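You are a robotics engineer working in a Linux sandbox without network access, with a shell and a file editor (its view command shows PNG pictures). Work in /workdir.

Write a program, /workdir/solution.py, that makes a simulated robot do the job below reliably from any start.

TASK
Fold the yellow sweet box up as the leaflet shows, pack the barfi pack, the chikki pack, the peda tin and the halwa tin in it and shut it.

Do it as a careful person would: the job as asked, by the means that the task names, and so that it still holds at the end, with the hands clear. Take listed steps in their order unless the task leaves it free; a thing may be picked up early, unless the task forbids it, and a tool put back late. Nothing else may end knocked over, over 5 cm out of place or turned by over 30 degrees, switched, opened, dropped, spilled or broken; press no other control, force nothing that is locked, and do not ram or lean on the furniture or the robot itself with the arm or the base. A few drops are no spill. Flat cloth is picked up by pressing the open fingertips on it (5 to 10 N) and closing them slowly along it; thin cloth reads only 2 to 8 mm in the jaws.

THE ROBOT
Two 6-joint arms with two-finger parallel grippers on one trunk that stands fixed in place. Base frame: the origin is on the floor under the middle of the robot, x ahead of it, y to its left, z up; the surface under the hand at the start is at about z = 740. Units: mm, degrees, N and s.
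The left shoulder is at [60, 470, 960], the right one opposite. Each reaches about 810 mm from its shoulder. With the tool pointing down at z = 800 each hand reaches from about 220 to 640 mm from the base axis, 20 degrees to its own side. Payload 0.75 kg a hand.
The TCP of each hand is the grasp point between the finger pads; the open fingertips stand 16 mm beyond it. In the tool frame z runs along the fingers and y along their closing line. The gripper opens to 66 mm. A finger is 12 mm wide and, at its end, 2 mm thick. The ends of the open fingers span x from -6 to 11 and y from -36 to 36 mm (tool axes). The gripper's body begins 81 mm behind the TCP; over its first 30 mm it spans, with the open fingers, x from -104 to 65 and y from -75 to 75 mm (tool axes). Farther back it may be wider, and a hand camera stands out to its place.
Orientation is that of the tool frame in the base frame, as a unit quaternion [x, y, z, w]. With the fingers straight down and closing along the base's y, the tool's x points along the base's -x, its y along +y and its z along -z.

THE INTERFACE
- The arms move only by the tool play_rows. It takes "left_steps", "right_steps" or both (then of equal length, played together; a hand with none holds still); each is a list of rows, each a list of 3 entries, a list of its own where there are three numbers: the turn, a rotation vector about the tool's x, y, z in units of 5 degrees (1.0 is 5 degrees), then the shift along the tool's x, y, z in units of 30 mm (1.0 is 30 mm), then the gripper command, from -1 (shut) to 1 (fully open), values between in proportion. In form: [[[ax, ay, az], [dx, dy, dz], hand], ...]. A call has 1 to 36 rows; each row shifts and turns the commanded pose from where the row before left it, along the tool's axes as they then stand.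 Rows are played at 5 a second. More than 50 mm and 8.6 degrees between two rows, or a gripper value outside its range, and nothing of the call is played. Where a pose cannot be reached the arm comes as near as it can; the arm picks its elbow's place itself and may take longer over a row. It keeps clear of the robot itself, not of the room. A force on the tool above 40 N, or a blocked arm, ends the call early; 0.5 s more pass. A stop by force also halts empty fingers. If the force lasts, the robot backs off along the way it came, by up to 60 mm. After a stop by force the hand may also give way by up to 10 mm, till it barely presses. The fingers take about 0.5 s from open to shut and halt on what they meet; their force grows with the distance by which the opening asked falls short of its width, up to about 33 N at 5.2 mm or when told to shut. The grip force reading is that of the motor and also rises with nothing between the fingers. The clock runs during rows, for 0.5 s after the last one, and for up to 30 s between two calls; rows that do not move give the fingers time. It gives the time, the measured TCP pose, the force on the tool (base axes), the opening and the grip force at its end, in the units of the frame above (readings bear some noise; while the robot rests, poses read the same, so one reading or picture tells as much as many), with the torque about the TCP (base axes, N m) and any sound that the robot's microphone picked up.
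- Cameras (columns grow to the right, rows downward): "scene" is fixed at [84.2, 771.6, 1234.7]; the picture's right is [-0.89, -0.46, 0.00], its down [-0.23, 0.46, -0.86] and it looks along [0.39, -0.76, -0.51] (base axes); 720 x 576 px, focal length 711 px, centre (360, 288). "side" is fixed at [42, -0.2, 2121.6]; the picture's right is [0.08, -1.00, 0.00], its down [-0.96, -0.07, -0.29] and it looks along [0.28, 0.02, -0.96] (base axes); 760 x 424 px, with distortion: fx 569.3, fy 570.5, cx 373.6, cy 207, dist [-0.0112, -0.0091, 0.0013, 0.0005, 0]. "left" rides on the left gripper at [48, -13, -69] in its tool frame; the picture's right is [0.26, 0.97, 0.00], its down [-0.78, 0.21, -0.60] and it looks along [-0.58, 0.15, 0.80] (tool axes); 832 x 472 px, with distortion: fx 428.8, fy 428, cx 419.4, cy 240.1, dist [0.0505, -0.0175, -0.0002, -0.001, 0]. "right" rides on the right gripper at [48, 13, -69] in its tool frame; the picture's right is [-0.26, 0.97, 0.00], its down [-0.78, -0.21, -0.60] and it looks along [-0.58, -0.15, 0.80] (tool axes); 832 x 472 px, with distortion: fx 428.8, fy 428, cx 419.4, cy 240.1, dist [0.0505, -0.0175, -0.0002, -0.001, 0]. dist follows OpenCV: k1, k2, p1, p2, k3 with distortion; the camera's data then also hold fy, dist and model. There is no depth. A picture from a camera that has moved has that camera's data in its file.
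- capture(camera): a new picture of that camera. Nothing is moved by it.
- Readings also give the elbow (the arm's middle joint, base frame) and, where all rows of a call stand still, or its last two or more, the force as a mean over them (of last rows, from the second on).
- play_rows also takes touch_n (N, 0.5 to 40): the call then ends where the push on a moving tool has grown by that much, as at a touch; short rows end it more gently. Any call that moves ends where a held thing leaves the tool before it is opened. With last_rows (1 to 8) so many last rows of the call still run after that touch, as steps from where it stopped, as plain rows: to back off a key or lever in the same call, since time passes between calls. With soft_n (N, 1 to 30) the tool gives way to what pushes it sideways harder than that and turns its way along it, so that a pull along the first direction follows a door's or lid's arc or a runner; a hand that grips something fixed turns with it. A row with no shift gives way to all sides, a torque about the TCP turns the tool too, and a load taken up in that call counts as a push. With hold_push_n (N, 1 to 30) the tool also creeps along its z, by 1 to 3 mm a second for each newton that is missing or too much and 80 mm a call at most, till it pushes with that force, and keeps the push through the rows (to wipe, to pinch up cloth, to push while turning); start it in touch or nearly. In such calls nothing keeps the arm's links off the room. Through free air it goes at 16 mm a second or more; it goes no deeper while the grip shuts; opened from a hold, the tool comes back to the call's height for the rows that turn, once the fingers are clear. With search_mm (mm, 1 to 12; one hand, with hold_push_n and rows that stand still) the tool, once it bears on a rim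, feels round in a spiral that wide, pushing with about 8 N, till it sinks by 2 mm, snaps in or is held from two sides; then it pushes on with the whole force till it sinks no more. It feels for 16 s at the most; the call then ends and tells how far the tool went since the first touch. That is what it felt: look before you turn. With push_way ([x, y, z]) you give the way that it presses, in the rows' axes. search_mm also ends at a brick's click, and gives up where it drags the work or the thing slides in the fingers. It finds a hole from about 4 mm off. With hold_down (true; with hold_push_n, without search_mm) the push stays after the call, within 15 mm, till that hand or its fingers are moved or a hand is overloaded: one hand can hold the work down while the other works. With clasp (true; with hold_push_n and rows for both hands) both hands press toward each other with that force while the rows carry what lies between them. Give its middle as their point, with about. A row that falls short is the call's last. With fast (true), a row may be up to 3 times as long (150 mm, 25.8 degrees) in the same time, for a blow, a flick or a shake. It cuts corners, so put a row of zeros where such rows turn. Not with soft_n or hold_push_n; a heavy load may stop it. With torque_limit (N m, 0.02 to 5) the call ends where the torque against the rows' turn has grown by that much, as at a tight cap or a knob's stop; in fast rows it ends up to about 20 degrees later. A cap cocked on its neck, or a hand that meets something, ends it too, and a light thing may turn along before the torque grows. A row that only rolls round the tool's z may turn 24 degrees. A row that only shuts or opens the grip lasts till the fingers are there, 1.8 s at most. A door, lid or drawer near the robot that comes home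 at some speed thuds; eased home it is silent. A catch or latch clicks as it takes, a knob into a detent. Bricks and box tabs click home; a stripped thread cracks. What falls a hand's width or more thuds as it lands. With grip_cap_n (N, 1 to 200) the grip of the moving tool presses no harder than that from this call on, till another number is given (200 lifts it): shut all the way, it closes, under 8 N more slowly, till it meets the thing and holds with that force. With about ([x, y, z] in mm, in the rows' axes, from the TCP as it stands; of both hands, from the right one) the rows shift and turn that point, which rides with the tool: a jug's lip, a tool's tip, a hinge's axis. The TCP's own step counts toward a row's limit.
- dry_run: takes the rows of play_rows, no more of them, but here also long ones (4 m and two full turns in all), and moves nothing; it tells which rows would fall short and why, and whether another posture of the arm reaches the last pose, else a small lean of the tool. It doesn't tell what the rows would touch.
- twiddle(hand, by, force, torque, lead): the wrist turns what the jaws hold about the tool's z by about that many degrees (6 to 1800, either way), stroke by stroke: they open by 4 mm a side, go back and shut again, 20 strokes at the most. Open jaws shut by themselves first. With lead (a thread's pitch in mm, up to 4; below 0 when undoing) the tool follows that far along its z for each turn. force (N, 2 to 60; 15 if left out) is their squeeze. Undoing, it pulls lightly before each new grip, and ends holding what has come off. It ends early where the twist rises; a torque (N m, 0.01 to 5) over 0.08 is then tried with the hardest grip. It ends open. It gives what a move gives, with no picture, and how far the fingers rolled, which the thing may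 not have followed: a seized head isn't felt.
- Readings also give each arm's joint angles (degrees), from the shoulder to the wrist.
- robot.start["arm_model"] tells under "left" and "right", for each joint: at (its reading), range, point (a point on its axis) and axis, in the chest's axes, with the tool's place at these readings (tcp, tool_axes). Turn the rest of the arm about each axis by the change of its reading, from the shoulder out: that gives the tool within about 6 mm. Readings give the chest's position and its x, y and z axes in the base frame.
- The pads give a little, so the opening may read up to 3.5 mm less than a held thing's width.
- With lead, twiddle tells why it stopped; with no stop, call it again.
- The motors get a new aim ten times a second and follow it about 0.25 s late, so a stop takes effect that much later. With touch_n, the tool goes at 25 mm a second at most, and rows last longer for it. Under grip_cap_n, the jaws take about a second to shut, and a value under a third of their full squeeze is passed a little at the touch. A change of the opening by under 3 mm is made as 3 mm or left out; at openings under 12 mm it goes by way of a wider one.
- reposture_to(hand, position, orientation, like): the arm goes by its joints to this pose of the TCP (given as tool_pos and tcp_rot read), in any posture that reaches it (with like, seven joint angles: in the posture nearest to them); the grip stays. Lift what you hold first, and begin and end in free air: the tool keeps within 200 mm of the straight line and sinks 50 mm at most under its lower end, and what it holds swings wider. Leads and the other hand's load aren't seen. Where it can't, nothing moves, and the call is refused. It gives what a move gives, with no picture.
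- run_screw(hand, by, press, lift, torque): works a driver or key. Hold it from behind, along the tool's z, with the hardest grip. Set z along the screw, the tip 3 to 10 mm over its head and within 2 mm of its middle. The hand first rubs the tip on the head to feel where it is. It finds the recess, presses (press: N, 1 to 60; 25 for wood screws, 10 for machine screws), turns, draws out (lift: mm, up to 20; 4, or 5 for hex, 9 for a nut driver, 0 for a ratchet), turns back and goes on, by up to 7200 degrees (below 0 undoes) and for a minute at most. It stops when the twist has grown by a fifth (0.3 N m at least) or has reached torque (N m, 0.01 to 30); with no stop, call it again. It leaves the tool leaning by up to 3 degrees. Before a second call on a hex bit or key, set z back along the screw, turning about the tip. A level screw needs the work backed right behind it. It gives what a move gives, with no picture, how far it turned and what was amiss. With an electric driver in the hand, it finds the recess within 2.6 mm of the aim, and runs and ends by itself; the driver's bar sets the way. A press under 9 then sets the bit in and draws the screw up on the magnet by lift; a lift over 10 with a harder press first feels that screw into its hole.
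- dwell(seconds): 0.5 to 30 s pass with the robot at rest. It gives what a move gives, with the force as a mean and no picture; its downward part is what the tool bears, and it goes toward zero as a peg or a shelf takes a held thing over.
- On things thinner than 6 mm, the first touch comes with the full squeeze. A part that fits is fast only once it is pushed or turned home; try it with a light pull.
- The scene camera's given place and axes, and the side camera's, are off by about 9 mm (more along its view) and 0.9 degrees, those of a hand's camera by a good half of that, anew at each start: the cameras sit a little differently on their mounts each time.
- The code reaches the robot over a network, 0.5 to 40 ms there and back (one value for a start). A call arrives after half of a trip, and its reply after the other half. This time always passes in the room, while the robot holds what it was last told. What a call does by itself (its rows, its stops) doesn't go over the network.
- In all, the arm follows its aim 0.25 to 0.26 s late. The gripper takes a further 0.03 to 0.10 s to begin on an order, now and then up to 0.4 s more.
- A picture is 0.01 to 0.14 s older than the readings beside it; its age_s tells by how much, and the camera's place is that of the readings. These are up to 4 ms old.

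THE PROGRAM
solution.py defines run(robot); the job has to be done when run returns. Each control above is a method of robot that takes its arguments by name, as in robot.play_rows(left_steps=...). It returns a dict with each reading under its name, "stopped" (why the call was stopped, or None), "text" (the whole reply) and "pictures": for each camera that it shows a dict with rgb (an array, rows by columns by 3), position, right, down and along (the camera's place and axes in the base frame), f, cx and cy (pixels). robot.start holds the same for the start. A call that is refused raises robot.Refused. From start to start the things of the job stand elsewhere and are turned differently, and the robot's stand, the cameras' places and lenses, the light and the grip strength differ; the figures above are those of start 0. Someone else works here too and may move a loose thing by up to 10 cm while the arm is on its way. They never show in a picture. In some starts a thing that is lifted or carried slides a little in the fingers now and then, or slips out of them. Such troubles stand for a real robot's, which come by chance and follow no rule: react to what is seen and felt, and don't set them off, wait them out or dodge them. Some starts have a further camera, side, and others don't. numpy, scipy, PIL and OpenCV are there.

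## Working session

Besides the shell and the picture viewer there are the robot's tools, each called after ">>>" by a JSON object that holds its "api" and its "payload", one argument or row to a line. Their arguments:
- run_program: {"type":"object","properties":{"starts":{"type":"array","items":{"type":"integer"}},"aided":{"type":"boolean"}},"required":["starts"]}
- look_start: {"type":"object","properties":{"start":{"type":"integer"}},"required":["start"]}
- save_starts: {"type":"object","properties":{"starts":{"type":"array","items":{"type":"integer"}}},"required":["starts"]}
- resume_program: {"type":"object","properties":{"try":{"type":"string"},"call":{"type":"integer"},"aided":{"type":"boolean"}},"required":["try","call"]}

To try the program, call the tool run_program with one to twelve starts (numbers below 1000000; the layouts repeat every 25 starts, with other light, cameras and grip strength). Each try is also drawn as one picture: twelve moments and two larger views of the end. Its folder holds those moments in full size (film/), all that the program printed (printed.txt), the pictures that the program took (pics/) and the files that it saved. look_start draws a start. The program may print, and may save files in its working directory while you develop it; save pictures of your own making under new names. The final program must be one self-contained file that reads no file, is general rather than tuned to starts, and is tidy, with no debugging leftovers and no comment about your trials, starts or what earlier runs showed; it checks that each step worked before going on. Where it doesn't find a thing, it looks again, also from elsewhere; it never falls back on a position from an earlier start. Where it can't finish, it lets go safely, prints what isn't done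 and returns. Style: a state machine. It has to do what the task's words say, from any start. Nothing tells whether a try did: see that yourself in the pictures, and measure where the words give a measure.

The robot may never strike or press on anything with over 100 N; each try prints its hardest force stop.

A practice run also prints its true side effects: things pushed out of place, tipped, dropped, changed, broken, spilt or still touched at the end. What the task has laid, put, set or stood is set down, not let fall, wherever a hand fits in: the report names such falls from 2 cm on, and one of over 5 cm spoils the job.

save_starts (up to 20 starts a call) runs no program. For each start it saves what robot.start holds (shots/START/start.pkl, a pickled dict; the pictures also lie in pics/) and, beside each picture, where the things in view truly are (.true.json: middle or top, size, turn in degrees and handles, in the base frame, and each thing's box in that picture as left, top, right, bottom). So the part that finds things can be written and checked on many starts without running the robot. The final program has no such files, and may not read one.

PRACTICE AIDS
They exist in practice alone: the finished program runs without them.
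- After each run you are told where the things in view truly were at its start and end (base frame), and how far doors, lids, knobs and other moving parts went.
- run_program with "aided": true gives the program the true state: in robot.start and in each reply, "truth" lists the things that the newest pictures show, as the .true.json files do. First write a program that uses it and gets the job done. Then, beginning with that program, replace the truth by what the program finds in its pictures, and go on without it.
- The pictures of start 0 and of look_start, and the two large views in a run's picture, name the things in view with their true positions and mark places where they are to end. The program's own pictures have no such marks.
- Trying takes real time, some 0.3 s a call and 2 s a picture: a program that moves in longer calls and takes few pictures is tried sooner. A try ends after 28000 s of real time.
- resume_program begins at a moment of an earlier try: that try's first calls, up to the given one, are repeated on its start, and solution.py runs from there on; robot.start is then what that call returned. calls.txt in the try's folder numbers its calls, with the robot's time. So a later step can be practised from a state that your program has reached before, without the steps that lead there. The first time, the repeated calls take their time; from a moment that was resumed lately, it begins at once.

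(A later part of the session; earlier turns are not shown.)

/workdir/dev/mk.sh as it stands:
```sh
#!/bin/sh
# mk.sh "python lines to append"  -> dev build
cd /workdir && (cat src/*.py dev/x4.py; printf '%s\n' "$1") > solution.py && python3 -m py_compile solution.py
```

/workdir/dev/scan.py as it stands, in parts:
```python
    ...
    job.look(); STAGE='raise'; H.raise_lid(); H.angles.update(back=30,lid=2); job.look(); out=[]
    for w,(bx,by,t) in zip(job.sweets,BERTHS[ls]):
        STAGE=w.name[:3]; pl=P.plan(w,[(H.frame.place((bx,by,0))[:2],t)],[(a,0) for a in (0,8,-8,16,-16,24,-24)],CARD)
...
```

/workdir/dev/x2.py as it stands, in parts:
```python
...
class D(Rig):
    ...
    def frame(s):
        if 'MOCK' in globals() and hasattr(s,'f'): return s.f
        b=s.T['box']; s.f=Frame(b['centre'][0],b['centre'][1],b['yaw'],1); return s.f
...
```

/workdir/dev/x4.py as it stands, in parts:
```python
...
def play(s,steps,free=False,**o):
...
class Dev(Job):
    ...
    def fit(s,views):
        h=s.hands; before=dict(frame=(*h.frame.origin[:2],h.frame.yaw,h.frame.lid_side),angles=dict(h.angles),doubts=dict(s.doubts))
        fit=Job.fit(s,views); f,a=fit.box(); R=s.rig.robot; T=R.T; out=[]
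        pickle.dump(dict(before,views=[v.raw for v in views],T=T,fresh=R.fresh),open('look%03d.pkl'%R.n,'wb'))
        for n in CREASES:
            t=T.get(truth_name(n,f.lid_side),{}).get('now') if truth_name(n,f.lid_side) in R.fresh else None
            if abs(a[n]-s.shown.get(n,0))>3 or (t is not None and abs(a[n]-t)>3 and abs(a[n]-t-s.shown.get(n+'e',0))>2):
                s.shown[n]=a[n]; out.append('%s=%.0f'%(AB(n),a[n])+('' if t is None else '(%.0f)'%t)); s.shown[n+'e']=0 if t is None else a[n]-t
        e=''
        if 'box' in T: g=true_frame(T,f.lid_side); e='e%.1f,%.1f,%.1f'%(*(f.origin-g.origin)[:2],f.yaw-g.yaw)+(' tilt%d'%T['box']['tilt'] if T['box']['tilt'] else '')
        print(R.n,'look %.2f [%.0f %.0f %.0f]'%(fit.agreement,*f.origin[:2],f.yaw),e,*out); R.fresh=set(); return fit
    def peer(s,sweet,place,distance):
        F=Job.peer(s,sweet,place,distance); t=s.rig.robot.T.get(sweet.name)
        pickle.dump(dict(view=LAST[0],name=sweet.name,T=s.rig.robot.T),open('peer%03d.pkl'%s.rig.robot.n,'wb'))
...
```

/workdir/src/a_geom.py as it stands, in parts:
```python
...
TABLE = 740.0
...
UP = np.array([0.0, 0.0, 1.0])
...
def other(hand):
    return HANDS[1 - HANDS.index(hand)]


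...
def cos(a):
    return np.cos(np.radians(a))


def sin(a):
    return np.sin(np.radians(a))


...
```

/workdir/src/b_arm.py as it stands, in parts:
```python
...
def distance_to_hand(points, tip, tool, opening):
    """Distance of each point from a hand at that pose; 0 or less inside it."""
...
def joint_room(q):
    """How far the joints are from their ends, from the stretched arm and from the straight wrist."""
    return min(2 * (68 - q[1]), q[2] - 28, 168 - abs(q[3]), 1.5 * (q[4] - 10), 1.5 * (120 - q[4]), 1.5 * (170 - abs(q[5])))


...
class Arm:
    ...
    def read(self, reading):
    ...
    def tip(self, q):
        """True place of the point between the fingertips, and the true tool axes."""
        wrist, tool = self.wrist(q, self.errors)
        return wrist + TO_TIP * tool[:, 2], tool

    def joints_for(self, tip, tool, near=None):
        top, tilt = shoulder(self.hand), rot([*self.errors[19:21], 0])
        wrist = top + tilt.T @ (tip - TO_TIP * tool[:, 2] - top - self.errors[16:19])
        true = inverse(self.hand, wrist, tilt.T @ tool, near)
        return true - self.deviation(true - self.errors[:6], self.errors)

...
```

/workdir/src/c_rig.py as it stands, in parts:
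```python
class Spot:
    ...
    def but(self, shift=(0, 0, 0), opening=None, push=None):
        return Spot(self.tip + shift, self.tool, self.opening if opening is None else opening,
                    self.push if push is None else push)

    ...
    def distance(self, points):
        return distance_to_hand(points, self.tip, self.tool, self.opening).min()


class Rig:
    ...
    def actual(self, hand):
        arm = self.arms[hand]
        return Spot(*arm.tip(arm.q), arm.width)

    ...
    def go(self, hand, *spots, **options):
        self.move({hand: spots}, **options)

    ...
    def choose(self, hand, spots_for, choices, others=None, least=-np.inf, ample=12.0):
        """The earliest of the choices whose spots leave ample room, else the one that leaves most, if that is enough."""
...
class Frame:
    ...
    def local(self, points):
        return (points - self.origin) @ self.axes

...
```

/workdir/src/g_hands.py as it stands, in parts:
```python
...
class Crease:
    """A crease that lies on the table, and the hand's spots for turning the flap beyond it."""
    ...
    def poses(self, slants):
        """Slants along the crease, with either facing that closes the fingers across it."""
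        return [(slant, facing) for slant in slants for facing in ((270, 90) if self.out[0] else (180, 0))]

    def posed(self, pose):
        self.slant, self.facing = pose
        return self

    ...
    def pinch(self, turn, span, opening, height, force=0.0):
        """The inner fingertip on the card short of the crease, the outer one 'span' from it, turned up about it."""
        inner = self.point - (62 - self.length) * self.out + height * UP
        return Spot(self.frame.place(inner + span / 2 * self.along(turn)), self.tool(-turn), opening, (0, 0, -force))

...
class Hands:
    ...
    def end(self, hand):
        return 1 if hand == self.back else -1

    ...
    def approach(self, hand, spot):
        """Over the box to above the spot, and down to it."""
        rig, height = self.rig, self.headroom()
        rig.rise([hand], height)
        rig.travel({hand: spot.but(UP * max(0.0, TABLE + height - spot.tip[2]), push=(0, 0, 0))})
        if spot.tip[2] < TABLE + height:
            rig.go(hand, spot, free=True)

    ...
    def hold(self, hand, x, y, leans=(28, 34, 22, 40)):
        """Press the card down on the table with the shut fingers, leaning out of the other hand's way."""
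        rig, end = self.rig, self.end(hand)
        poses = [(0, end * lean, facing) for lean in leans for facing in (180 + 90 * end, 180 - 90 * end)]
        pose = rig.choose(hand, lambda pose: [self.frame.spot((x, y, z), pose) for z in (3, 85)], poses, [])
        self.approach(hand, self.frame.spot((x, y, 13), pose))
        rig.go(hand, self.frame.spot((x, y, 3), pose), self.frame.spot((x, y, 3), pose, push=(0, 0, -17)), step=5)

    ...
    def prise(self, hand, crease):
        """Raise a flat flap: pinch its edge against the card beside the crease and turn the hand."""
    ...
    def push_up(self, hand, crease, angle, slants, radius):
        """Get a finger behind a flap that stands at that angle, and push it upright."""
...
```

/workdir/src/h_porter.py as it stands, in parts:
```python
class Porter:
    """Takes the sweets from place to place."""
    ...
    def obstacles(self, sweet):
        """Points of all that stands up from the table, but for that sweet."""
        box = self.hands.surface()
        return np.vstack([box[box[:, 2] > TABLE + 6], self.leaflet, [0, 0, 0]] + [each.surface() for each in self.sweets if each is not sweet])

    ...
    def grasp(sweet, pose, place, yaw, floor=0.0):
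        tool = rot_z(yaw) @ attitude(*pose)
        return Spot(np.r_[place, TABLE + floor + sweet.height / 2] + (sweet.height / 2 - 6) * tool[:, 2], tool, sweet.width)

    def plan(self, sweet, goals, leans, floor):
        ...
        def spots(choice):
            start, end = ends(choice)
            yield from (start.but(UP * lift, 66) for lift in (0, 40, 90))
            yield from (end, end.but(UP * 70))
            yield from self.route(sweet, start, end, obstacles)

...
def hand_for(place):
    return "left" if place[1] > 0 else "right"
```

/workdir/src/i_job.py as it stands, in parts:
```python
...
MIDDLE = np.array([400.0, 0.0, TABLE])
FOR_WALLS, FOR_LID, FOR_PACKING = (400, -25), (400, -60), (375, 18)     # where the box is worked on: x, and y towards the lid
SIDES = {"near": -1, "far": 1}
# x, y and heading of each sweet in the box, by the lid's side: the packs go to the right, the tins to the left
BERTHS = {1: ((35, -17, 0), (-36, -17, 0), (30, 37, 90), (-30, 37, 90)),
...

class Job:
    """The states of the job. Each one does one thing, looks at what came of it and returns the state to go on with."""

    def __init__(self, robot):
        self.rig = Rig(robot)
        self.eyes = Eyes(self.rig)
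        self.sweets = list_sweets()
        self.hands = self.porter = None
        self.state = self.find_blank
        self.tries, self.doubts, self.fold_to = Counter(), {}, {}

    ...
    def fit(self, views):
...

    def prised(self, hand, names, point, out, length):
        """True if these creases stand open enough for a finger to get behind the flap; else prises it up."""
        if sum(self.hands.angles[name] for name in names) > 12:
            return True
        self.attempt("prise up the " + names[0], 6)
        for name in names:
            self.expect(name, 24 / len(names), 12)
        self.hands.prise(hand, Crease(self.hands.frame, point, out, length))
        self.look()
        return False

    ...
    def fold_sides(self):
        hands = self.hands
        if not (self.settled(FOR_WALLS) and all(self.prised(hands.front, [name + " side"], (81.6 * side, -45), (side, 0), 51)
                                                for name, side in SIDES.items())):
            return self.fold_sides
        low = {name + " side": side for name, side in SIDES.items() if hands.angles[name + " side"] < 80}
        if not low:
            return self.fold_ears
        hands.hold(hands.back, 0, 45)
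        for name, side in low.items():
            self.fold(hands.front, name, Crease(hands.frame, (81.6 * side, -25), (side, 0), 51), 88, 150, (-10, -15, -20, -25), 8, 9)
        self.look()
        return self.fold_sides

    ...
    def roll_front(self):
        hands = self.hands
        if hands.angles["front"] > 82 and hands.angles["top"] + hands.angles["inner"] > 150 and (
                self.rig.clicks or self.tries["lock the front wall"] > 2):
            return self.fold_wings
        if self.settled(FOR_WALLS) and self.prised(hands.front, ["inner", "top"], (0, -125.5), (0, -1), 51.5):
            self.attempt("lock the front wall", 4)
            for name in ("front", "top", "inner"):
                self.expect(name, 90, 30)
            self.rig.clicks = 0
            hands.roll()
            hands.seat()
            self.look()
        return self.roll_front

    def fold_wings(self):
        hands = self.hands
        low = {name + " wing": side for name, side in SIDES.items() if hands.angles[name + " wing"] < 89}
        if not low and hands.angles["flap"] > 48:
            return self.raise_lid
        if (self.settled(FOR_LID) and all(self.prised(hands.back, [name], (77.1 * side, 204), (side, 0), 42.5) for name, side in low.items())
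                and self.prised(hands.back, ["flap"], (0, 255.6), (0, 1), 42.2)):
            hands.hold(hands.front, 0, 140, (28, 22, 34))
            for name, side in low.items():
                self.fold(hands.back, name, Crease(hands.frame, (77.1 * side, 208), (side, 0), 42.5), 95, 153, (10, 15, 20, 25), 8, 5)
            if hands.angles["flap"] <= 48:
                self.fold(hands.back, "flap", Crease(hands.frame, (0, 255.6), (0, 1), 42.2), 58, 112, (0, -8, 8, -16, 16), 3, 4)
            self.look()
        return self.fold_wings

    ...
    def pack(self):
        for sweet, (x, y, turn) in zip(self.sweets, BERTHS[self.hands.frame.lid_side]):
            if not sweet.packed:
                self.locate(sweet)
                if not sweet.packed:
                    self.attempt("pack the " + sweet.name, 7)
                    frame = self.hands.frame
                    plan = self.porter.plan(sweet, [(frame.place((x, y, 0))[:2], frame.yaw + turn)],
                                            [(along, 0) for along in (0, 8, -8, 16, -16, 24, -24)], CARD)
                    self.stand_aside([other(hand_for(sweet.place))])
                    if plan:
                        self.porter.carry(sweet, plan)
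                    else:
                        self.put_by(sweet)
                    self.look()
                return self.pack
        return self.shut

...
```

>>> {"api": "run_program", "payload": {
  "starts": [4,1],
  "aided": true
}}

```text
start 4: the program ran to its end; ended at 442 s after 196 calls; force stops 0; side effects: sweet box inner is still touched; picture: runs/061_start4/film.png
truly, at the start (base frame, mm): yellow sweet box middle [381.0, -28.0, 741.0], turned 13.0 degrees; barfi pack middle [377.0, -422.0, 751.0], turned -134.0 degrees; yellow sweet box inside top [381.0, -26.0, 743.0], turned 13.0 degrees; chikki pack middle [495.0, -452.0, 750.0], turned -146.0 degrees; peda tin middle [536.0, 279.0, 751.0], turned -115.0 degrees; halwa tin middle [580.0, 379.0, 751.0], turned -88.0 degrees; yellow sweet box lid middle [338.0, 157.0, 741.0], turned to -0.0 degrees (shut 90.0, open 0.0); yellow sweet box back wall middle [359.0, 67.0, 741.0], turned to -0.0 degrees (shut 90.0, open 0.0); yellow sweet box left lid wing middle [243.0, 137.0, 741.0], turned to 0.0 degrees (shut 90.0, open 0.0); yellow sweet box left front ear middle [300.0, -147.0, 741.0], turned to -0.0 degrees (shut 90.0, open 0.0); yellow sweet box left back ear middle [255.0, 42.0, 741.0], turned to 0.0 degrees (shut 90.0, open 0.0); yellow sweet box lid flap middle [318.0, 242.0, 741.0], turned to 0.0 degrees (shut 90.0, open 0.0); yellow sweet box front wall middle [404.0, -122.0, 741.0], turned to -0.0 degrees (shut 90.0, open 0.0); yellow sweet box right lid wing middle [431.0, 182.0, 741.0], turned to 0.0 degrees (shut 90.0, open 0.0); yellow sweet box wall top middle [410.0, -150.0, 741.0], turned to -0.0 degrees (shut 90.0, open 0.0); yellow sweet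 box inner wall middle [417.0, -178.0, 741.0], turned to -0.0 degrees (shut 90.0, open 0.0)
truly, at the end (base frame, mm): yellow sweet box middle [352.0, -337.0, 778.0], turned -114.0 degrees; barfi pack middle [377.0, -422.0, 751.0], turned -134.0 degrees; yellow sweet box inside top [354.0, -337.0, 780.0], turned -114.0 degrees; chikki pack middle [494.0, -453.0, 750.0], turned -147.0 degrees; peda tin middle [536.0, 279.0, 751.0], turned -115.0 degrees; halwa tin middle [580.0, 379.0, 751.0], turned -88.0 degrees; yellow sweet box right side middle [309.0, -433.0, 795.0], turned to 0.1 degrees (shut 90.0, open 0.0); yellow sweet box front wall middle [268.0, -295.0, 801.0], turned to 2.3 degrees (shut 90.0, open 0.0); yellow sweet box back wall middle [438.0, -378.0, 762.0], turned to 11.8 degrees (shut 90.0, open 0.0); yellow sweet box right front ear middle [224.0, -391.0, 817.0], turned to -0.6 degrees (shut 90.0, open 0.0); yellow sweet box right back ear middle [394.0, -475.0, 773.0], turned to -0.0 degrees (shut 90.0, open 0.0); yellow sweet box wall top middle [243.0, -283.0, 809.0], turned to 1.6 degrees (shut 90.0, open 0.0); yellow sweet box left side middle [397.0, -241.0, 770.0], turned to 17.3 degrees (shut 90.0, open 0.0); yellow sweet box inner wall middle [219.0, -270.0, 818.0], turned to 1.2 degrees (shut 90.0, open 0.0); yellow sweet box left front ear middle [312.0, -199.0, 792.0], turned to 0.0 degrees (shut 90.0, open 0.0); yellow sweet box lid middle [522.0, -415.0, 760.0], turned to 0.7 degrees (shut 90.0, open 0.0)
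truly, parts that move: yellow sweet box lid turns from 90 (shut) to 0 (open) degrees: -0 at the start, -0 to 0.8 on the way, 0.7 at the end; yellow sweet box back wall turns from 90 (shut) to 0 (open) degrees: -0 at the start, -2.1 to 28.7 on the way, 11.8 at the end; yellow sweet box left lid wing turns from 90 (shut) to 0 (open) degrees: 0 at the start, 0 to 0.5 on the way, 0.4 at the end; yellow sweet box left front ear turns from 90 (shut) to 0 (open) degrees: -0 at the start, -0 to 0.1 on the way, 0 at the end; yellow sweet box left back ear turns from 90 (shut) to 0 (open) degrees: 0 at the start, 0 to 3.7 on the way, 3.6 at the end; yellow sweet box lid flap turns from 90 (shut) to 0 (open) degrees: 0 at the start, 0 to 1.1 on the way, 1.1 at the end; yellow sweet box front wall turns from 90 (shut) to 0 (open) degrees: -0 at the start, -0 to 2.7 on the way, 2.3 at the end; yellow sweet box right lid wing turns from 90 (shut) to 0 (open) degrees: 0 at the start, 0 to 0.1 on the way, 0.1 at the end
2 == calibrate t=5
65 == find_sweets t=174
calibrated 28 rms 1.9 max 3.3
70 peer barfi [ 350. -432.] 0.7:[ 372. -425.   46.] e [-4.7 -2.6] 0 z 11.0 t 0
75 peer chikk [380. -31.]
77 peer chikk [340. 380.]
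80 peer chikk [560. 380.] 4.0:[620. 556.  86.] e [ 124.8 1007.6] 52 z 10.0 t 0
82 peer chikk [620. 556.] 12.1:[675. 622.  68.] e [ 180.3 1073.6] 34 z 10.0 t 0
84 peer chikk [ 340. -380.]
86 peer chikk [ 560. -380.] 0.4:[ 492. -455.   34.] e [-3.4 -3.3] 0 z 10.0 t 0
88 peer chikk [ 492. -455.] 0.6:[ 491. -456.   33.] e [-4.3 -3.8] -1 z 10.0 t 0
90 peer peda  [536. 273.] 0.4:[536. 273.   1.] e [-0.3 -6. ]  z 11.0 t 0
92 peer halwa [582. 371.] 1.1:[582. 373.  15.] 31.2:[623. 511.   3.] e [ 2.4 -6. ]  z 11.0 t 0
98 look 0.92 [380 -32 13] e-1.0,-3.6,-0.1
98 == fold_sides t=243
108 look 0.93 [400 -29 7] e-1.6,-4.0,-0.9
118 look 0.94 [401 -27 5] e-1.9,-4.5,0.0
124 prise >> stopped in row 2 (right hand): the held thing left the tool; the commanded pose is now the measured one
133 look 0.11 [314 -189 45] e-40.5,131.4,163.2 tilt64 fr=-5(0) to=-18(-0) in=-20(-0) ba=60(29) li=55 fl=13(0) fs=58(0) ffe=37(0) ns=24(18)
134 travel >> heard: thud
137 look 0.00 [401 -27 5] e52.1,312.5,118.0 tilt16 fr=1(2) to=-0(2) in=-1(1) ba=0(12) li=-0(1) fl=1 fs=-1(0) ffe=1(-1)
  !call 138 hands 4 table 284 margin 24 x 176 leaflet 272 settled drag travel
  !call 139 hands 1 table 67 margin 29 x 91 leaflet 236 fold_sides settled drag
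139 drag >> left hand out of reach, approached as far as the arm can: row 10 (row 10: the arm would meet the robot's body;
  !call 140 hands 42 table 101 margin 46 x 109 leaflet 248 recover let_go let_go
  !call 141 hands 51 table 170 margin 31 x 109 leaflet 276 recover look rise
147 look 0.20 [346 -331 56] e-5.5,6.2,169.7 tilt16 fr=-15(3) to=-23(2) in=-24(1) ba=25(12) li=75 fl=36 fs=48(0) ffe=-19(-1) fbe=22(-0) nw=-30(0)
151 look 0.18 [380 -360 76] e29.1,-22.9,190.0 tilt16 fr=31(3) to=-7(2) in=-12(1) ba=90(12) li=80(1) fl=13 fs=55(0) ffe=37(-1) fbe=1(-0) fw=25 nw=-2
154 peer barfi [ 372. -425.]
160 peer barfi [ 346. -331.]
163 peer barfi [340. 380.]
168 peer barfi [560. 380.]
172 peer barfi [ 340. -380.]
176 peer barfi [ 560. -380.]
181 peer barfi [340. 150.]
186 peer barfi [560. 150.]
190 peer barfi [ 340. -150.]
194 peer barfi [ 560. -150.]
! TROUBLE could not find the barfi pack
  !call 195 hands 363 table 149 margin 57 x 165 leaflet 182 run let_go let_go

start 1: the program ran to its end; ended at 359 s after 152 calls; force stops 0; side effects: none; picture: runs/061_start1/film.png
truly, at the start (base frame, mm): yellow sweet box middle [462.0, -43.0, 741.0], turned -178.0 degrees; barfi pack middle [406.0, -399.0, 751.0], turned 127.0 degrees; yellow sweet box inside top [462.0, -45.0, 743.0], turned -178.0 degrees; chikki pack middle [589.0, -343.0, 750.0], turned -156.0 degrees; peda tin middle [383.0, 247.0, 751.0], turned 31.0 degrees; halwa tin middle [471.0, 318.0, 751.0], turned -122.0 degrees; yellow sweet box right front ear middle [352.0, 51.0, 741.0], turned to -0.0 degrees (shut 90.0, open 0.0); yellow sweet box wall top middle [458.0, 83.0, 741.0], turned to -0.0 degrees (shut 90.0, open 0.0); yellow sweet box front wall middle [459.0, 54.0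, 741.0], turned to -0.0 degrees (shut 90.0, open 0.0); yellow sweet box inner wall middle [458.0, 111.0, 741.0], turned to -0.0 degrees (shut 90.0, open 0.0); yellow sweet box right side middle [355.0, -46.0, 741.0], turned to -0.0 degrees (shut 90.0, open 0.0); yellow sweet box right back ear middle [357.0, -143.0, 741.0], turned to 0.0 degrees (shut 90.0, open 0.0); yellow sweet box right lid wing middle [371.0, -238.0, 741.0], turned to 0.0 degrees (shut 90.0, open 0.0); yellow sweet box back wall middle [464.0, -141.0, 741.0], turned to -0.0 degrees (shut 90.0, open 0.0); yellow sweet box left front ear middle [566.0, 57.0, 741.0], turned to -0.0 degrees (shut 90.0, open 0.0); yellow sweet box lid middle [467.0, -233.0, 741.0], turned to 0.0 degrees (shut 90.0, open 0.0)
truly, at the end (base frame, mm): yellow sweet box middle [375.0, 284.0, 764.0], turned -81.0 degrees; barfi pack middle [406.0, -399.0, 751.0], turned 127.0 degrees; yellow sweet box inside top [377.0, 284.0, 765.0], turned -81.0 degrees; chikki pack middle [589.0, -343.0, 750.0], turned -156.0 degrees; halwa tin middle [471.0, 318.0, 751.0], turned -122.0 degrees; yellow sweet box left side middle [358.0, 390.0, 765.0], turned to 0.1 degrees (shut 90.0, open 0.0); yellow sweet box left back ear middle [454.0, 405.0, 765.0], turned to -0.1 degrees (shut 90.0, open 0.0); yellow sweet box left front ear middle [262.0, 375.0, 764.0], turned to 0.7 degrees (shut 90.0, open 0.0); yellow sweet box back wall middle [471.0, 299.0, 764.0], turned to -1.2 degrees (shut 90.0, open 0.0); yellow sweet box front wall middle [279.0, 269.0, 763.0], turned to -0.2 degrees (shut 90.0, open 0.0); yellow sweet box wall top middle [250.0, 264.0, 763.0], turned to 1.0 degrees (shut 90.0, open 0.0); yellow sweet box left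 lid wing middle [550.0, 409.0, 761.0], turned to 0.2 degrees (shut 90.0, open 0.0); yellow sweet box right side middle [392.0, 179.0, 770.0], turned to 16.1 degrees (shut 90.0, open 0.0); yellow sweet box inner wall middle [222.0, 260.0, 763.0], turned to 1.1 degrees (shut 90.0, open 0.0); yellow sweet box lid middle [562.0, 313.0, 760.0], turned to -2.0 degrees (shut 90.0, open 0.0); yellow sweet box right back ear middle [487.0, 194.0, 771.0], turned to 0.2 degrees (shut 90.0, open 0.0)
truly, parts that move: yellow sweet box right front ear turns from 90 (shut) to 0 (open) degrees: -0 at the start, -0 to 0.4 on the way, 0.3 at the end; yellow sweet box wall top turns from 90 (shut) to 0 (open) degrees: -0 at the start, -0 to 1 on the way, 1 at the end; yellow sweet box front wall turns from 90 (shut) to 0 (open) degrees: -0 at the start, -0.2 to 0.5 on the way, -0.2 at the end; yellow sweet box inner wall turns from 90 (shut) to 0 (open) degrees: -0 at the start, -0 to 1.1 on the way, 1.1 at the end; yellow sweet box right side turns from 90 (shut) to 0 (open) degrees: -0 at the start, -0 to 41.9 on the way, 16.1 at the end; yellow sweet box right back ear turns from 90 (shut) to 0 (open) degrees: 0 at the start, 0 to 0.3 on the way, 0.2 at the end; yellow sweet box right lid wing turns from 90 (shut) to 0 (open) degrees: 0 at the start, 0 to 0.4 on the way, 0.4 at the end; yellow sweet box back wall turns from 90 (shut) to 0 (open) degrees: -0 at the start, -2.7 to -0 on the way, -1.2 at the end
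2 == find_blank t=6
9 == calibrate t=13
73 == find_sweets t=181
calibrated 28 rms 1.8 max 2.8
76 peer barfi [ 409. -395.] 0.5:[ 409. -396.  127.] e [3.5 3.3] 0 z 11.0 t 0
78 peer chikk [ 592. -339.] 0.7:[ 592. -339.   25.] e [3.3 4. ] 1 z 10.0 t 0
80 peer peda  [383. 235.] 0.4:[385. 248.   4.] e [2.4 0.8]  z 11.0 t 0
82 peer halwa [469. 311.] 0.5:[473. 318. -15.] e [ 2.  -0.2]  z 11.0 t 0
87 look 0.91 [463 -41 2] e1.5,1.6,-0.2
87 == fold_sides t=203
89 peer peda  [385. 248.] 0.5:[386. 248.   5.] e [3.  0.6]  z 11.0 t 0
99 peer peda  [375. 290.] 0.5:[373. 290.   5.] e [2.2 0.3]  z 11.0 t 0
104 look 0.91 [463 -42 2] e1.0,1.2,-0.3
114 look 0.92 [413 13 2] e0.7,2.1,0.7
125 look 0.76 [384 278 100] e9.4,-6.0,1.1 tilt1 to=10(1) in=5(1) li=-3(-2) fs=5(0) ns=25(16)
127 peer peda  [373. 290.]
132 peer peda  [384. 278.]
134 peer peda  [340. 380.]
137 peer peda  [560. 380.]
139 peer peda  [ 340. -380.]
141 peer peda  [ 560. -380.]
144 peer peda  [340. 150.]
147 peer peda  [560. 150.]
149 peer peda  [ 340. -150.]
151 peer peda  [ 560. -150.]
! TROUBLE could not find the peda tin
```

```bash
cd /workdir; grep -A1 -E "^(119|12[0-9]) " runs/061_start4/log.txt | grep -v "^--" | cut -c1-170; echo; grep -A1 -E "^(11[5-9]|12[0-2]) " runs/061_start1/log.txt | grep -v "^--"| cut -c1-170; ls runs/061_start4 runs/061_start4/film | head -50 | tr '\n' ' '; grep -n "def prise" -A32 /tmp/src_old/*.py | cut -d- -f3- | cut -c1-190 | head -50
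```

```text
119 play prise.approach.travel l F[ 4 -1 -3] w66 g0 r F[-4 -6  0] w66 g0
      r e[ 1.2 -0.2  0.2]
120 play prised.prise.approach l F[ 5  0 -3] w66 g0 r F[0 1 3] w66 g0
      r e[0.1 1.1 2.7]
121 play <genexpr>.prised.prise l F[ 4  0 -3] w66 g0 r F[ 0 -1 30] w66 g0
      r e[-2.5 -1.6  1.6]
122 play <genexpr>.prised.prise l F[ 4  0 -3] w66 g0 r F[ 0  3 13] w58 g8
      r e[-3.8 -2.5 -0.4]
123 play <genexpr>.prised.prise l F[ 4  1 -3] w66 g0 r F[-14 -14  32] w54 g8
      r e[-5.4 -1.6 -2. ]
124 play <genexpr>.prised.prise l F[3 0 1] w66 g0 r F[3 4 2] w43 g0
      r e[  9.4  -1.  -56.5]
125 play recover.let_go.let_go l F[2 1 0] w66 g0 r F[ 1  2 -5] w59 g0
      r e[-0.4 -0.6 -3. ]
126 play recover.look.rise l F[2 0 1] w66 g0 r F[ 1  2 -6] w59 g0
      r e[-0.5 -0.4 -2.9]
127 play recover.look.travel l F[ 5  1 -2] w66 g0 r F[ 6  1 -2] w66 g0
128 play recover.look.travel l F[ 5  0 -4] w66 g0 r F[ 6  0 -3] w66 g0
      r e[ 0.2 -1.  -0.2] l e[-0.4  0.6 -1.7]
129 repo recover.look.travel l F[ 5  1 -3] w66 g0 r F[ 7  1 -3] w66 g0
130 repo recover.look.travel l F[ 4  0 -1] w66 g0 r F[ 5  1 -2] w66 g0

115 play prise.approach.travel l F[-4  6  1] w66 g0 r F[ 4  0 -2] w66 g0
      l e[1.7 0.3 3.2]
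116 play prised.prise.approach l F[ 1 -1  3] w66 g0 r F[ 4 -1 -3] w66 g0
      l e[3.7 2.1 4.7]
117 play <genexpr>.prised.prise l F[ 4 -5 28] w66 g0 r F[ 4  0 -2] w66 g0
      l e[3.1 0.  2. ]
118 play <genexpr>.prised.prise l F[ 0 -5 13] w49 g8 r F[ 3  1 -1] w66 g0
      l e[-5.7 -1.1 -1.5]
119 play <genexpr>.prised.prise l F[-14  10  29] w49 g10 r F[ 4  1 -2] w66 g0
      l e[-8.9 -0.4 -5.7]
120 play <genexpr>.prised.prise l F[ 6 -8 -4] w66 g0 r F[ 2  0 -1] w66 g0
      l e[ 1.9 -0.4 -0.7]
121 play prised.look.rise l F[ 0 -1 -5] w66 g0 r F[ 2  0 -2] w66 g0
      l e[ 0.6 -2.3 -2.7]
122 play prised.look.travel l F[ 7 -1 -4] w66 g0 r F[-5  2  1] w66 g0
      l e[-0.3 -0.9 -2.9] r e[ 0.2  0.4 -1.5]
runs/061_start4: calls.txt film film.png log.txt look098.pkl look108.pkl look118.pkl look133.pkl look137.pkl look147.pkl look151.pkl peer070.pkl peer075.pkl peer077.pkl peer080.pkl peer082.pkl peer084.pkl peer086.pkl peer088.pkl peer090.pkl peer092.pkl peer154.pkl peer160.pkl peer163.pkl peer168.pkl peer172.pkl peer176.pkl peer181.pkl peer186.pkl peer190.pkl peer194.pkl pics printed.txt solution.py st002.pkl st065.pkl st098.pkl st108.pkl st118.pkl  runs/061_start4/film: 00_0s.png 01_19s.png 02_61s.png 03_88s.png 04_118s.png 05_155s.png 06_191s.png 07_227s.png /tmp/src_old/f_hands.py:109:    def prise(self, hand, crease):
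        """Raise a flat flap: pinch its edge against the card beside the crease and turn the hand."""
        rig, arm = self.rig, self.rig.arms[hand]
        inside, tilt, top, force = 62 - crease.length, 3.0, 45.0, 21.0
        crease.posed(rig.choose(hand, lambda pose: [crease.posed(pose).pinch(turn, 66, 66, 3) for turn in (-6, 8, 20, 32, top)],
                                crease.poses((0, -5, 5, -10, 10, -15, 15, -20, 20))))
        self.approach(hand, crease.pinch(-tilt, 66, 66, 14))
        rig.go(hand, crease.pinch(-tilt, 66, 66, 3), crease.pinch(-tilt, 66, 66, 3, force), step=5)
        height = rig.actual(hand).tip[2] - TABLE + 2.2
        rig.go(hand, crease.pinch(-tilt, 66, 44, height, force), grip_cap_n=10)
        steps, q = [], arm.aim
        for turn in np.r_[1.5, 4.5, np.arange(9.5, top + tilt, 7)] - tilt:
            span = inside * cos(turn) + np.sqrt(crease.length ** 2 - (inside * sin(turn)) ** 2)
            spot = crease.pinch(turn, span + 4 * max(0, 1 - (turn + tilt) / 15), 44, height, force)
            q = arm.joints_for(spot.tip, spot.tool, q)
            steps.append((q, spot.opening, spot.push))
        rig.play({hand: steps})
        rig.go(hand, crease.pinch(turn, span, 44, height, 8), crease.pinch(turn, 66, 66, height + 2), crease.pinch(turn, 66, 66, height + 12),
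               crease.pinch(turn / 2, 66, 66, height + 35), crease.pinch(0, 66, 66, height + 70), grip_cap_n=200)

    def push_up(self, hand, crease, angle, slants, radius):
        """Get a finger behind a flap that stands at that angle, and push it upright."""
        rig, length = self.rig, crease.length
        depth = min(length * sin(angle) - 1, 22)
        crease.posed(rig.choose(hand, lambda pose: [crease.posed(pose).behind(angle, length + 8, 8, deeper=depth),
                                                    crease.behind(90, radius, 5, 40), crease.behind(135, radius, 15, 40)],
                                crease.poses(slants)))
        self.approach(hand, crease.behind(angle, length + 9, 8, deeper=depth - 7))
        rig.go(hand, crease.behind(angle, length + 8, 8, deeper=depth).but(push=-2 * UP), step=8)
        rig.go(hand, crease.behind(angle, length, 8, press=6, deeper=depth),
               crease.behind(angle + 10, length, 8, press=6, drive=2, deeper=depth),
               crease.behind(max(40, angle + 12), length, 8, press=6, drive=4, deeper=depth + 2),
               crease.behind(max(55, angle + 14), length, 8, press=3, drive=4, deeper=depth + 4),
```

```bash
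cd /workdir; cat > dev/lk.py <<'EOF'
"""lk.py out.png scale pkl...: montage of the pictures in look/peer pickles"""
import sys,pickle,cv2,numpy as np
rows=[]
for f in sys.argv[3:]:
    d=pickle.load(open(f,'rb')); V=d['views'] if 'views' in d else [d['view']]
    rows.append([cv2.resize(cv2.imdecode(v[0]['rgb'],1)[...,::-1],None,fx=float(sys.argv[2])*472/cv2.imdecode(v[0]['rgb'],1).shape[0],fy=float(sys.argv[2])*472/cv2.imdecode(v[0]['rgb'],1).shape[0],interpolation=cv2.INTER_AREA) for v in V])
if all(len(r)==1 for r in rows): fl=[r[0] for r in rows]; rows=[fl[i:i+3] for i in range(0,len(fl),3)]
rows=[np.hstack([x[:min(y.shape[0] for y in r)] for x in r]) for r in rows]; w=max(r.shape[1] for r in rows)
cv2.imwrite(sys.argv[1],np.vstack([np.pad(r,((0,0),(0,w-r.shape[1]),(0,0))) for r in rows]))
EOF
python3 dev/lk.py v/m.png 0.55 runs/061_start4/look118.pkl runs/061_start4/look133.pkl runs/061_start1/look125.pkl
```

```text
(no output)
```

View /workdir/v/m.png

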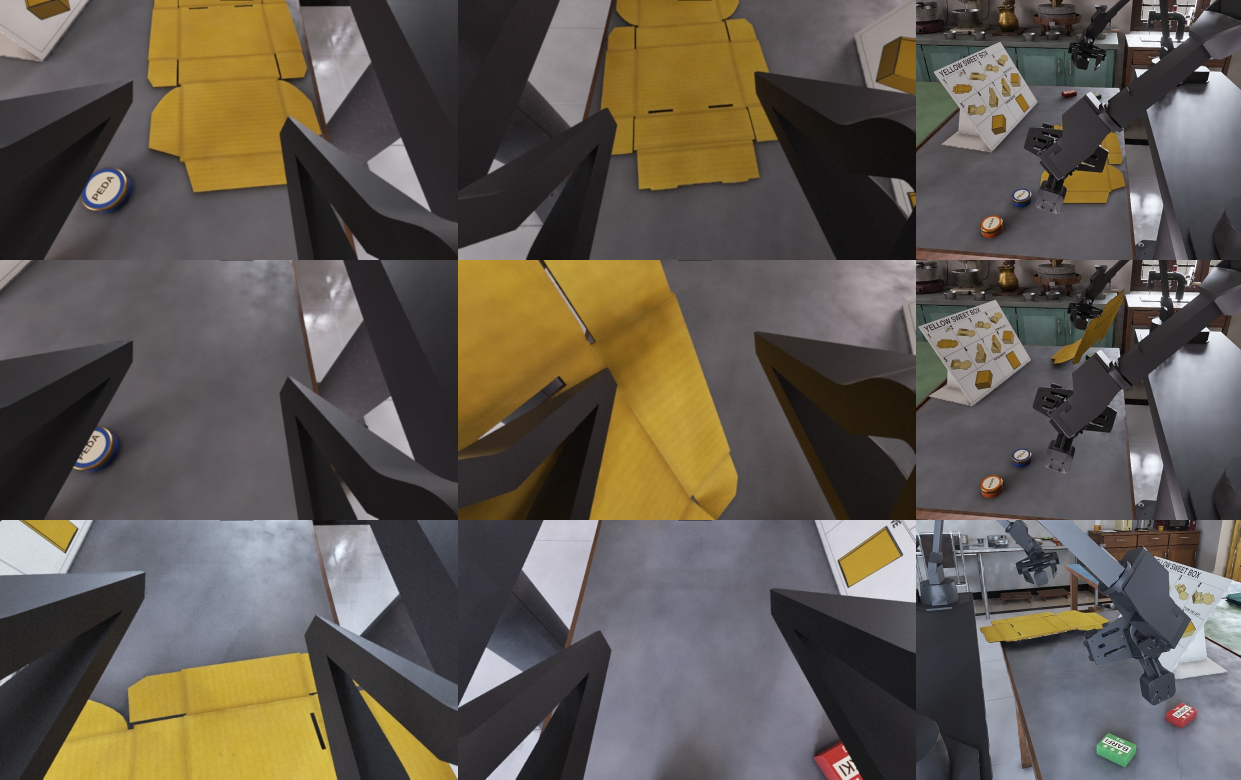

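```bash
cd /workdir; grep -n "prise" dev/*.py | cut -c1-220 | head -20; grep -l "prise" runs/0[3-6]*/printed.txt | tr '\n' ' '
```

```text
dev/e12.py:4:    m.prise(R,'right side',(81.6,-45),(1,0),51); m.prise(R,'left side',(-81.6,-45),(-1,0),51)
dev/e12.py:5:    H.park(R); m.save('prised'); H.hold(L,0,45)
dev/e12.py:13:    m.prise(R,'inner wall,wall top',(0,-125.5),(0,-1),51.5)
dev/e13.py:9:    m.prise(R,'inner wall,wall top',(0,-125.5),(0,-1),51.5)
dev/e17.py:5:    m.prise(L,'right lid wing',(77.1,204),(1,0),42.5); m.prise(L,'left lid wing',(-77.1,204),(-1,0),42.5)
dev/e17.py:6:    m.prise(L,'lid flap',(0,255.6),(0,1),42.2)
dev/e17.py:7:    H.park(L); m.save('prised2'); H.hold(R,0,140,leans=(28,22,34))
dev/e19.py:1:RESUME='/workdir/runs/049_start4/prised2.pkl'
dev/reach.py:13:    H.prise(R,Crease(H.frame,(81.6,-52),(1,0),51)); H.prise(R,Crease(H.frame,(-81.6,-52),(-1,0),51))
dev/reach.py:20:    H.prise(R,Crease(H.frame,(0,-125.5),(0,-1),51.5)); H.hold(L,0,50,leans=(34,28))
dev/x3.py:57:    def prise(s,h,name,*a):
dev/x3.py:59:            try: s.H.prise(h,Crease(s.H.frame,*a))
dev/x3.py:61:            s.look(); s.tell('prised')
runs/031_start4/printed.txt runs/032_start4/printed.txt runs/034_start4/printed.txt runs/035_start4/printed.txt runs/038_start4/printed.txt runs/039_start4/printed.txt runs/042_start4/printed.txt runs/049_start4/printed.txt runs/061_start4/printed.txt 
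```

```bash
cd /workdir; sed -n 55,64p dev/x3.py; for r in 038 039 042 049; do echo == $r; grep -i -B1 -E "prise" runs/${r}_start4/printed.txt | cut -c1-190 | head -14; done; diff <(grep -A22 "def prise" runs/049_start4/solution.py | head -20) <(grep -A22 "def prise" src/g_hands.py| head -20)
```

```text
    def free(s,h):
        a=s.actual(h); s.go(h,a.but(UP*8,66),a.but(UP*70,66),grip_cap_n=200)
    def prise(s,h,name,*a):
        for k in range(4):
            try: s.H.prise(h,Crease(s.H.frame,*a))
            except Stopped: s.free(h)
            s.look(); s.tell('prised')
            if sum(s.now(n) for n in name.split(','))>12: break
== 038
5 dragged  box[-1  3  2] y4 t0
16 prised  box[0 0 1] y2 t0
24 prised  box[0 0 2] y-1 t0 rs=19
31 >> ['stopped in row 2 (right hand): the held thing left the tool; the commanded pose is now the measured one']
33 prised  box[0 0 2] y0 t0 ls=20
saved prised after call 35
--
saved ears after call 95
102 prised  box[0 0 2] y6 t0 iw=15
== 039
101 >> ['stopped in row 2 (right hand): the held thing left the tool; the commanded pose is now the measured one']
103 prised  box[0 0 2] y0 t0 iw=19
== 042
109 >> ['stopped in row 2 (right hand): the force on the tool passed its limit at 40 N (the readings are from after the stop); the commanded pose is now the me']
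111 prised  box[0 0 2] y6 t0 lfe=76 iw=19
== 049
142 look  box[0 0 2] y2 t0
149 prised  box[0 0 2] y5 t0 rlw=27
156 >> ['stopped in row 2 (left hand): the held thing left the tool; the commanded pose is now the measured one']
158 prised  box[0 0 2] y2 t0 llw=28
166 prised  box[0 0 2] y2 t0 lf=24
saved prised2 after call 168
18,20c18,20
<         rig.go(hand, crease.pinch(turn, span, 44, height, 8), crease.pinch(turn, 66, 66, height + 2), crease.pinch(turn, 66, 66, height + 12),
<                crease.pinch(turn / 2, 66, 66, height + 35), crease.pinch(0, 66, 66, height + 70), grip_cap_n=200)
< 
---
>         rig.go(hand, crease.pinch(turn, span, 44, height, 8), crease.pinch(turn, 66, 66, height + 2),
>                crease.pinch(turn, 66, 66, height + 12), crease.pinch(turn / 2, 66, 66, height + 35),
>                crease.pinch(0, 66, 66, height + 70), grip_cap_n=200)
```

```bash
cd /workdir; python3 - <<'EOF'
import pickle,cv2,numpy as np
d=pickle.load(open('runs/061_start4/look133.pkl','rb')); V=d['views']
a=cv2.imdecode(V[1][0]['rgb'],1)[...,::-1]; b=cv2.imdecode(V[2][0]['rgb'],1)[...,::-1]
a=(255*(a/255.)**0.6).astype('u1')
b=cv2.resize(b[0:236,260:500],None,fx=2,fy=2,interpolation=cv2.INTER_CUBIC)
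cv2.imwrite('v/m.png',np.hstack([a,b]))
EOF
ls runs/061_start4/film runs/061_start1/film | tr '\n' ' '; grep -E "^ *(12[0-6]) " runs/061_start4/calls.txt | cut -c1-200
```

```text
runs/061_start1/film: 00_0s.png 01_9s.png 02_34s.png 03_65s.png 04_95s.png 05_120s.png 06_152s.png 07_181s.png 08_215s.png 09_262s.png 10_299s.png 11_359s.png  runs/061_start4/film: 00_0s.png 01_19s.png 02_61s.png 03_88s.png 04_118s.png 05_155s.png 06_191s.png 07_227s.png 08_265s.png 09_314s.png 10_386s.png 11_442s.png 120 293.7 s play_rows
121 295.6 s play_rows
122 296.8 s play_rows
123 299.1 s play_rows
124 300.4 s play_rows
125 302.7 s play_rows
126 303.8 s play_rows
```

View /workdir/v/m.png

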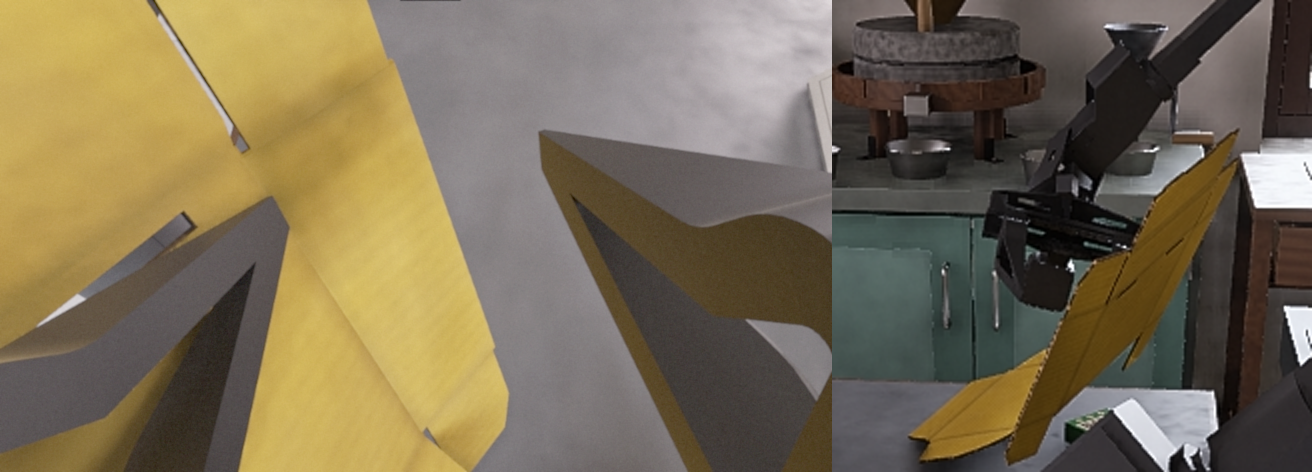

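```bash
cd /workdir; python3 - <<'EOF'
p='src/g_hands.py'; s=open(p).read()
a=s.index('    def prise('); b=s.index('    def push_up(')
s=s[:a]+'''    def prise(self, hand, crease):
        """Raise a flat flap: pinch its edge against the card beside the crease and turn the hand."""
        rig, arm, length = self.rig, self.rig.arms[hand], crease.length
        inside, tilt, top, force = 62 - length, 2.6, 45.0, 21.0
        crease.posed(rig.choose(hand, lambda pose: [crease.posed(pose).pinch(turn, 66, 66, 3) for turn in (-6, 8, 20, 32, top)],
                                crease.poses((0, -5, 5, -10, 10, -15, 15, -20, 20))))
        self.approach(hand, crease.pinch(-tilt, 66, 66, 14))
        rig.go(hand, crease.pinch(-tilt, 66, 66, 3), crease.pinch(-tilt, 66, 66, 3, force), step=5)
        height = rig.actual(hand).tip[2] - TABLE + 2.2
        rig.go(hand, crease.pinch(-tilt, 66, length + 4, height, force), grip_cap_n=10)
        inside = np.clip(arm.width + 2 - length, 5, inside)
        steps, q = [], arm.aim
        for turn in np.r_[1.5, 4.5, np.arange(9.5, top + tilt, 7)] - tilt:
            span = inside * cos(turn) + np.sqrt(length ** 2 - (inside * sin(turn)) ** 2)
            spot = crease.pinch(turn, span + 4 * max(0, 1 - (turn + tilt) / 15), length + (4 if turn < 0 else 0), height,
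                                force - max(turn - 10, 0) / 4)
            q = arm.joints_for(spot.tip, spot.tool, q)
            steps.append((q, spot.opening, spot.push))
        rig.play({hand: steps})
        rig.go(hand, crease.pinch(turn, 66, 66, height, 6), crease.pinch(turn, 66, 66, height + 2),
               crease.pinch(turn, 66, 66, height + 12), crease.pinch(turn / 2, 66, 66, height + 35),
               crease.pinch(0, 66, 66, height + 70), grip_cap_n=200)

'''+s[b:]
open(p,'w').write(s)
p='src/i_job.py'; s=open(p).read()
s=s.replace("def prised(self, hand, names, point, out, length):","def prised(self, hand, names, point, out, length, held_at):")
s=s.replace("        self.hands.prise(hand, Crease(","        self.hands.hold(other(hand), 0, held_at, (40, 34, 28))\n        self.hands.prise(hand, Crease(")
s=s.replace("(81.6 * side, -45), (side, 0), 51)\n","(81.6 * side, -45), (side, 0), 51, 58)\n").replace("(0, -125.5), (0, -1), 51.5):","(0, -125.5), (0, -1), 51.5, 100):")
s=s.replace("(77.1 * side, 204), (side, 0), 42.5) for","(77.1 * side, 204), (side, 0), 42.5, 100) for").replace("(0, 255.6), (0, 1), 42.2)):","(0, 255.6), (0, 1), 42.2, 40)):")
open(p,'w').write(s)
EOF
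sh dev/mk.sh ""; python3 dev/mock.py 4 | cut -c1-150 | head -20
```

```text
pick put_by barfi pack [ 377. -422.] [ 375. -410.]
pick put_by barfi pack [ 375. -410.] [ 375. -410.]
pick put_by barfi pack [ 375. -410.] [ 375. -410.]
pick put_by barfi pack [ 375. -410.] [ 375. -410.]
pick put_by barfi pack [ 375. -410.] [ 375. -410.]
pick put_by barfi pack [ 375. -410.] [ 375. -410.]
pick put_by barfi pack [ 375. -410.] [ 375. -410.]
! TROUBLE could not pack the barfi pack
```

```bash
cd /workdir; cat > /tmp/dbg.txt <<'EOF'
_plan=Porter.plan
def plan(s,sweet,goals,leans,floor):
    r=_plan(s,sweet,goals,leans,floor)
    if r is None and goals[0][1] is not None:
        h=hand_for(sweet.place); arm=s.rig.arms[h]; ob=s.obstacles(sweet)
        for al in (0,8,16):
            e=s.grasp(sweet,(al,0,180),*goals[0],floor); print(al,joint_room(arm.joints_for(e.tip,e.tool)),e.distance(ob),s.hands.frame.local(ob[distance_to_hand(ob,e.tip,e.tool,e.opening).argmin()]))
        raise Done
    return r
Porter.plan=plan
EOF
sh dev/mk.sh "$(cat /tmp/dbg.txt)"; python3 dev/mock.py 4 | cut -c1-150
```

```text
0 8.109936670817405 3.633333333333315 [ 44.7 -64.8  52.5]
8 -7.832923105230805 2.7906420349512615 [ 55.9 -64.8  52.5]
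16 -8.971566383563896 1.187717989069128 [ 67.  -64.8  52.5]
until 261
```

```bash
cd /workdir; python3 - <<'EOF'
p='src/i_job.py'; s=open(p).read()
a=s.index('# x, y and heading of each sweet in the box, by'); b=s.index('\n\nclass Job')
s=s[:a]+'BERTHS = ((35, -16, 0), (-36, -17, 0), (30, 37, 90), (-30, 37, 90))     # x, y and heading of each sweet in the box\n'+s[b:]
s=s.replace("BERTHS[self.hands.frame.lid_side]","BERTHS").replace("(0, 8, -8, 16, -16, 24, -24)","(0, -8, 8, -16, 16, -24, 24)")
open(p,'w').write(s)
p='src/h_porter.py'; s=open(p).read()
s=s.replace("yield from (end, end.but(UP * 70))","yield from (end.but(opening=0), end.but(UP * 70))")
open(p,'w').write(s)
p='dev/scan.py'; s=open(p).read(); s=s.replace("BERTHS[ls]","BERTHS"); open(p,'w').write(s)
EOF
sh dev/mk.sh ""; python3 dev/scan.py "[(375,18),(368,14)]"; python3 dev/mock.py 4 | cut -c1-150 | head;  python3 dev/mock.py 1 | cut -c1-150 | head
```

```text
1 375 18 [0, 0, 0, 0] raise 24/9 bar 186/-4('r', array([53., 58., 24.,  0., 97., 53.])) chi 190/19 ped 97/24 hal 102/37 shut 7/33
1 368 14 [0, 0, 0, 0] raise 24/8 bar 186/-4('r', array([54., 57., 24.,  0., 99., 54.])) chi 190/23 ped 97/24 hal 102/35 shut 7/31
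-1 375 18 [0, 0, 16, 8] raise 24/9 bar 35/-4('r', array([53., 57., 24.,  0., 99., 53.])) chi 41/20 ped 163/-4('l', array([ 54.,  56.,  24.,   9.,  87., 144.])) hal 156/1('l', array([ 60.,  53.,  29.,   4.,  92., 150.])) shut 7/33
-1 368 14 [0, 0, 16, 8] raise 24/8 bar 35/-4('r', array([54., 57., 24.,  0., 99., 54.])) chi 41/20 ped 163/1('l', array([ 54.,  53.,  29.,   9.,  85., 144.])) hal 156/8 shut 7/31
DONE 348 t=0 {'bring the box to its place of work': 3}
pick put_by peda tin [383. 247.] [350. 290.]
DONE 360 t=0 {'bring the box to its place of work': 3}
```

```bash
cd /workdir; sed -i 's/(400, -60), (375, 18) /(400, -60), (370, 15) /' src/i_job.py; python3 - <<'EOF'
p='dev/x4.py'; s=open(p).read()
s=s.replace("R.fresh=set(); return fit","R.fresh=set()\n        if globals().get('STRICT',1) and (fit.agreement<0.5 or T.get('box',{}).get('tilt',0)>8): raise Done\n        return fit")
open(p,'w').write(s)
EOF
sh dev/mk.sh "RESUME='/workdir/runs/061_start4/st118.pkl'"
```

```text
(no output)
```

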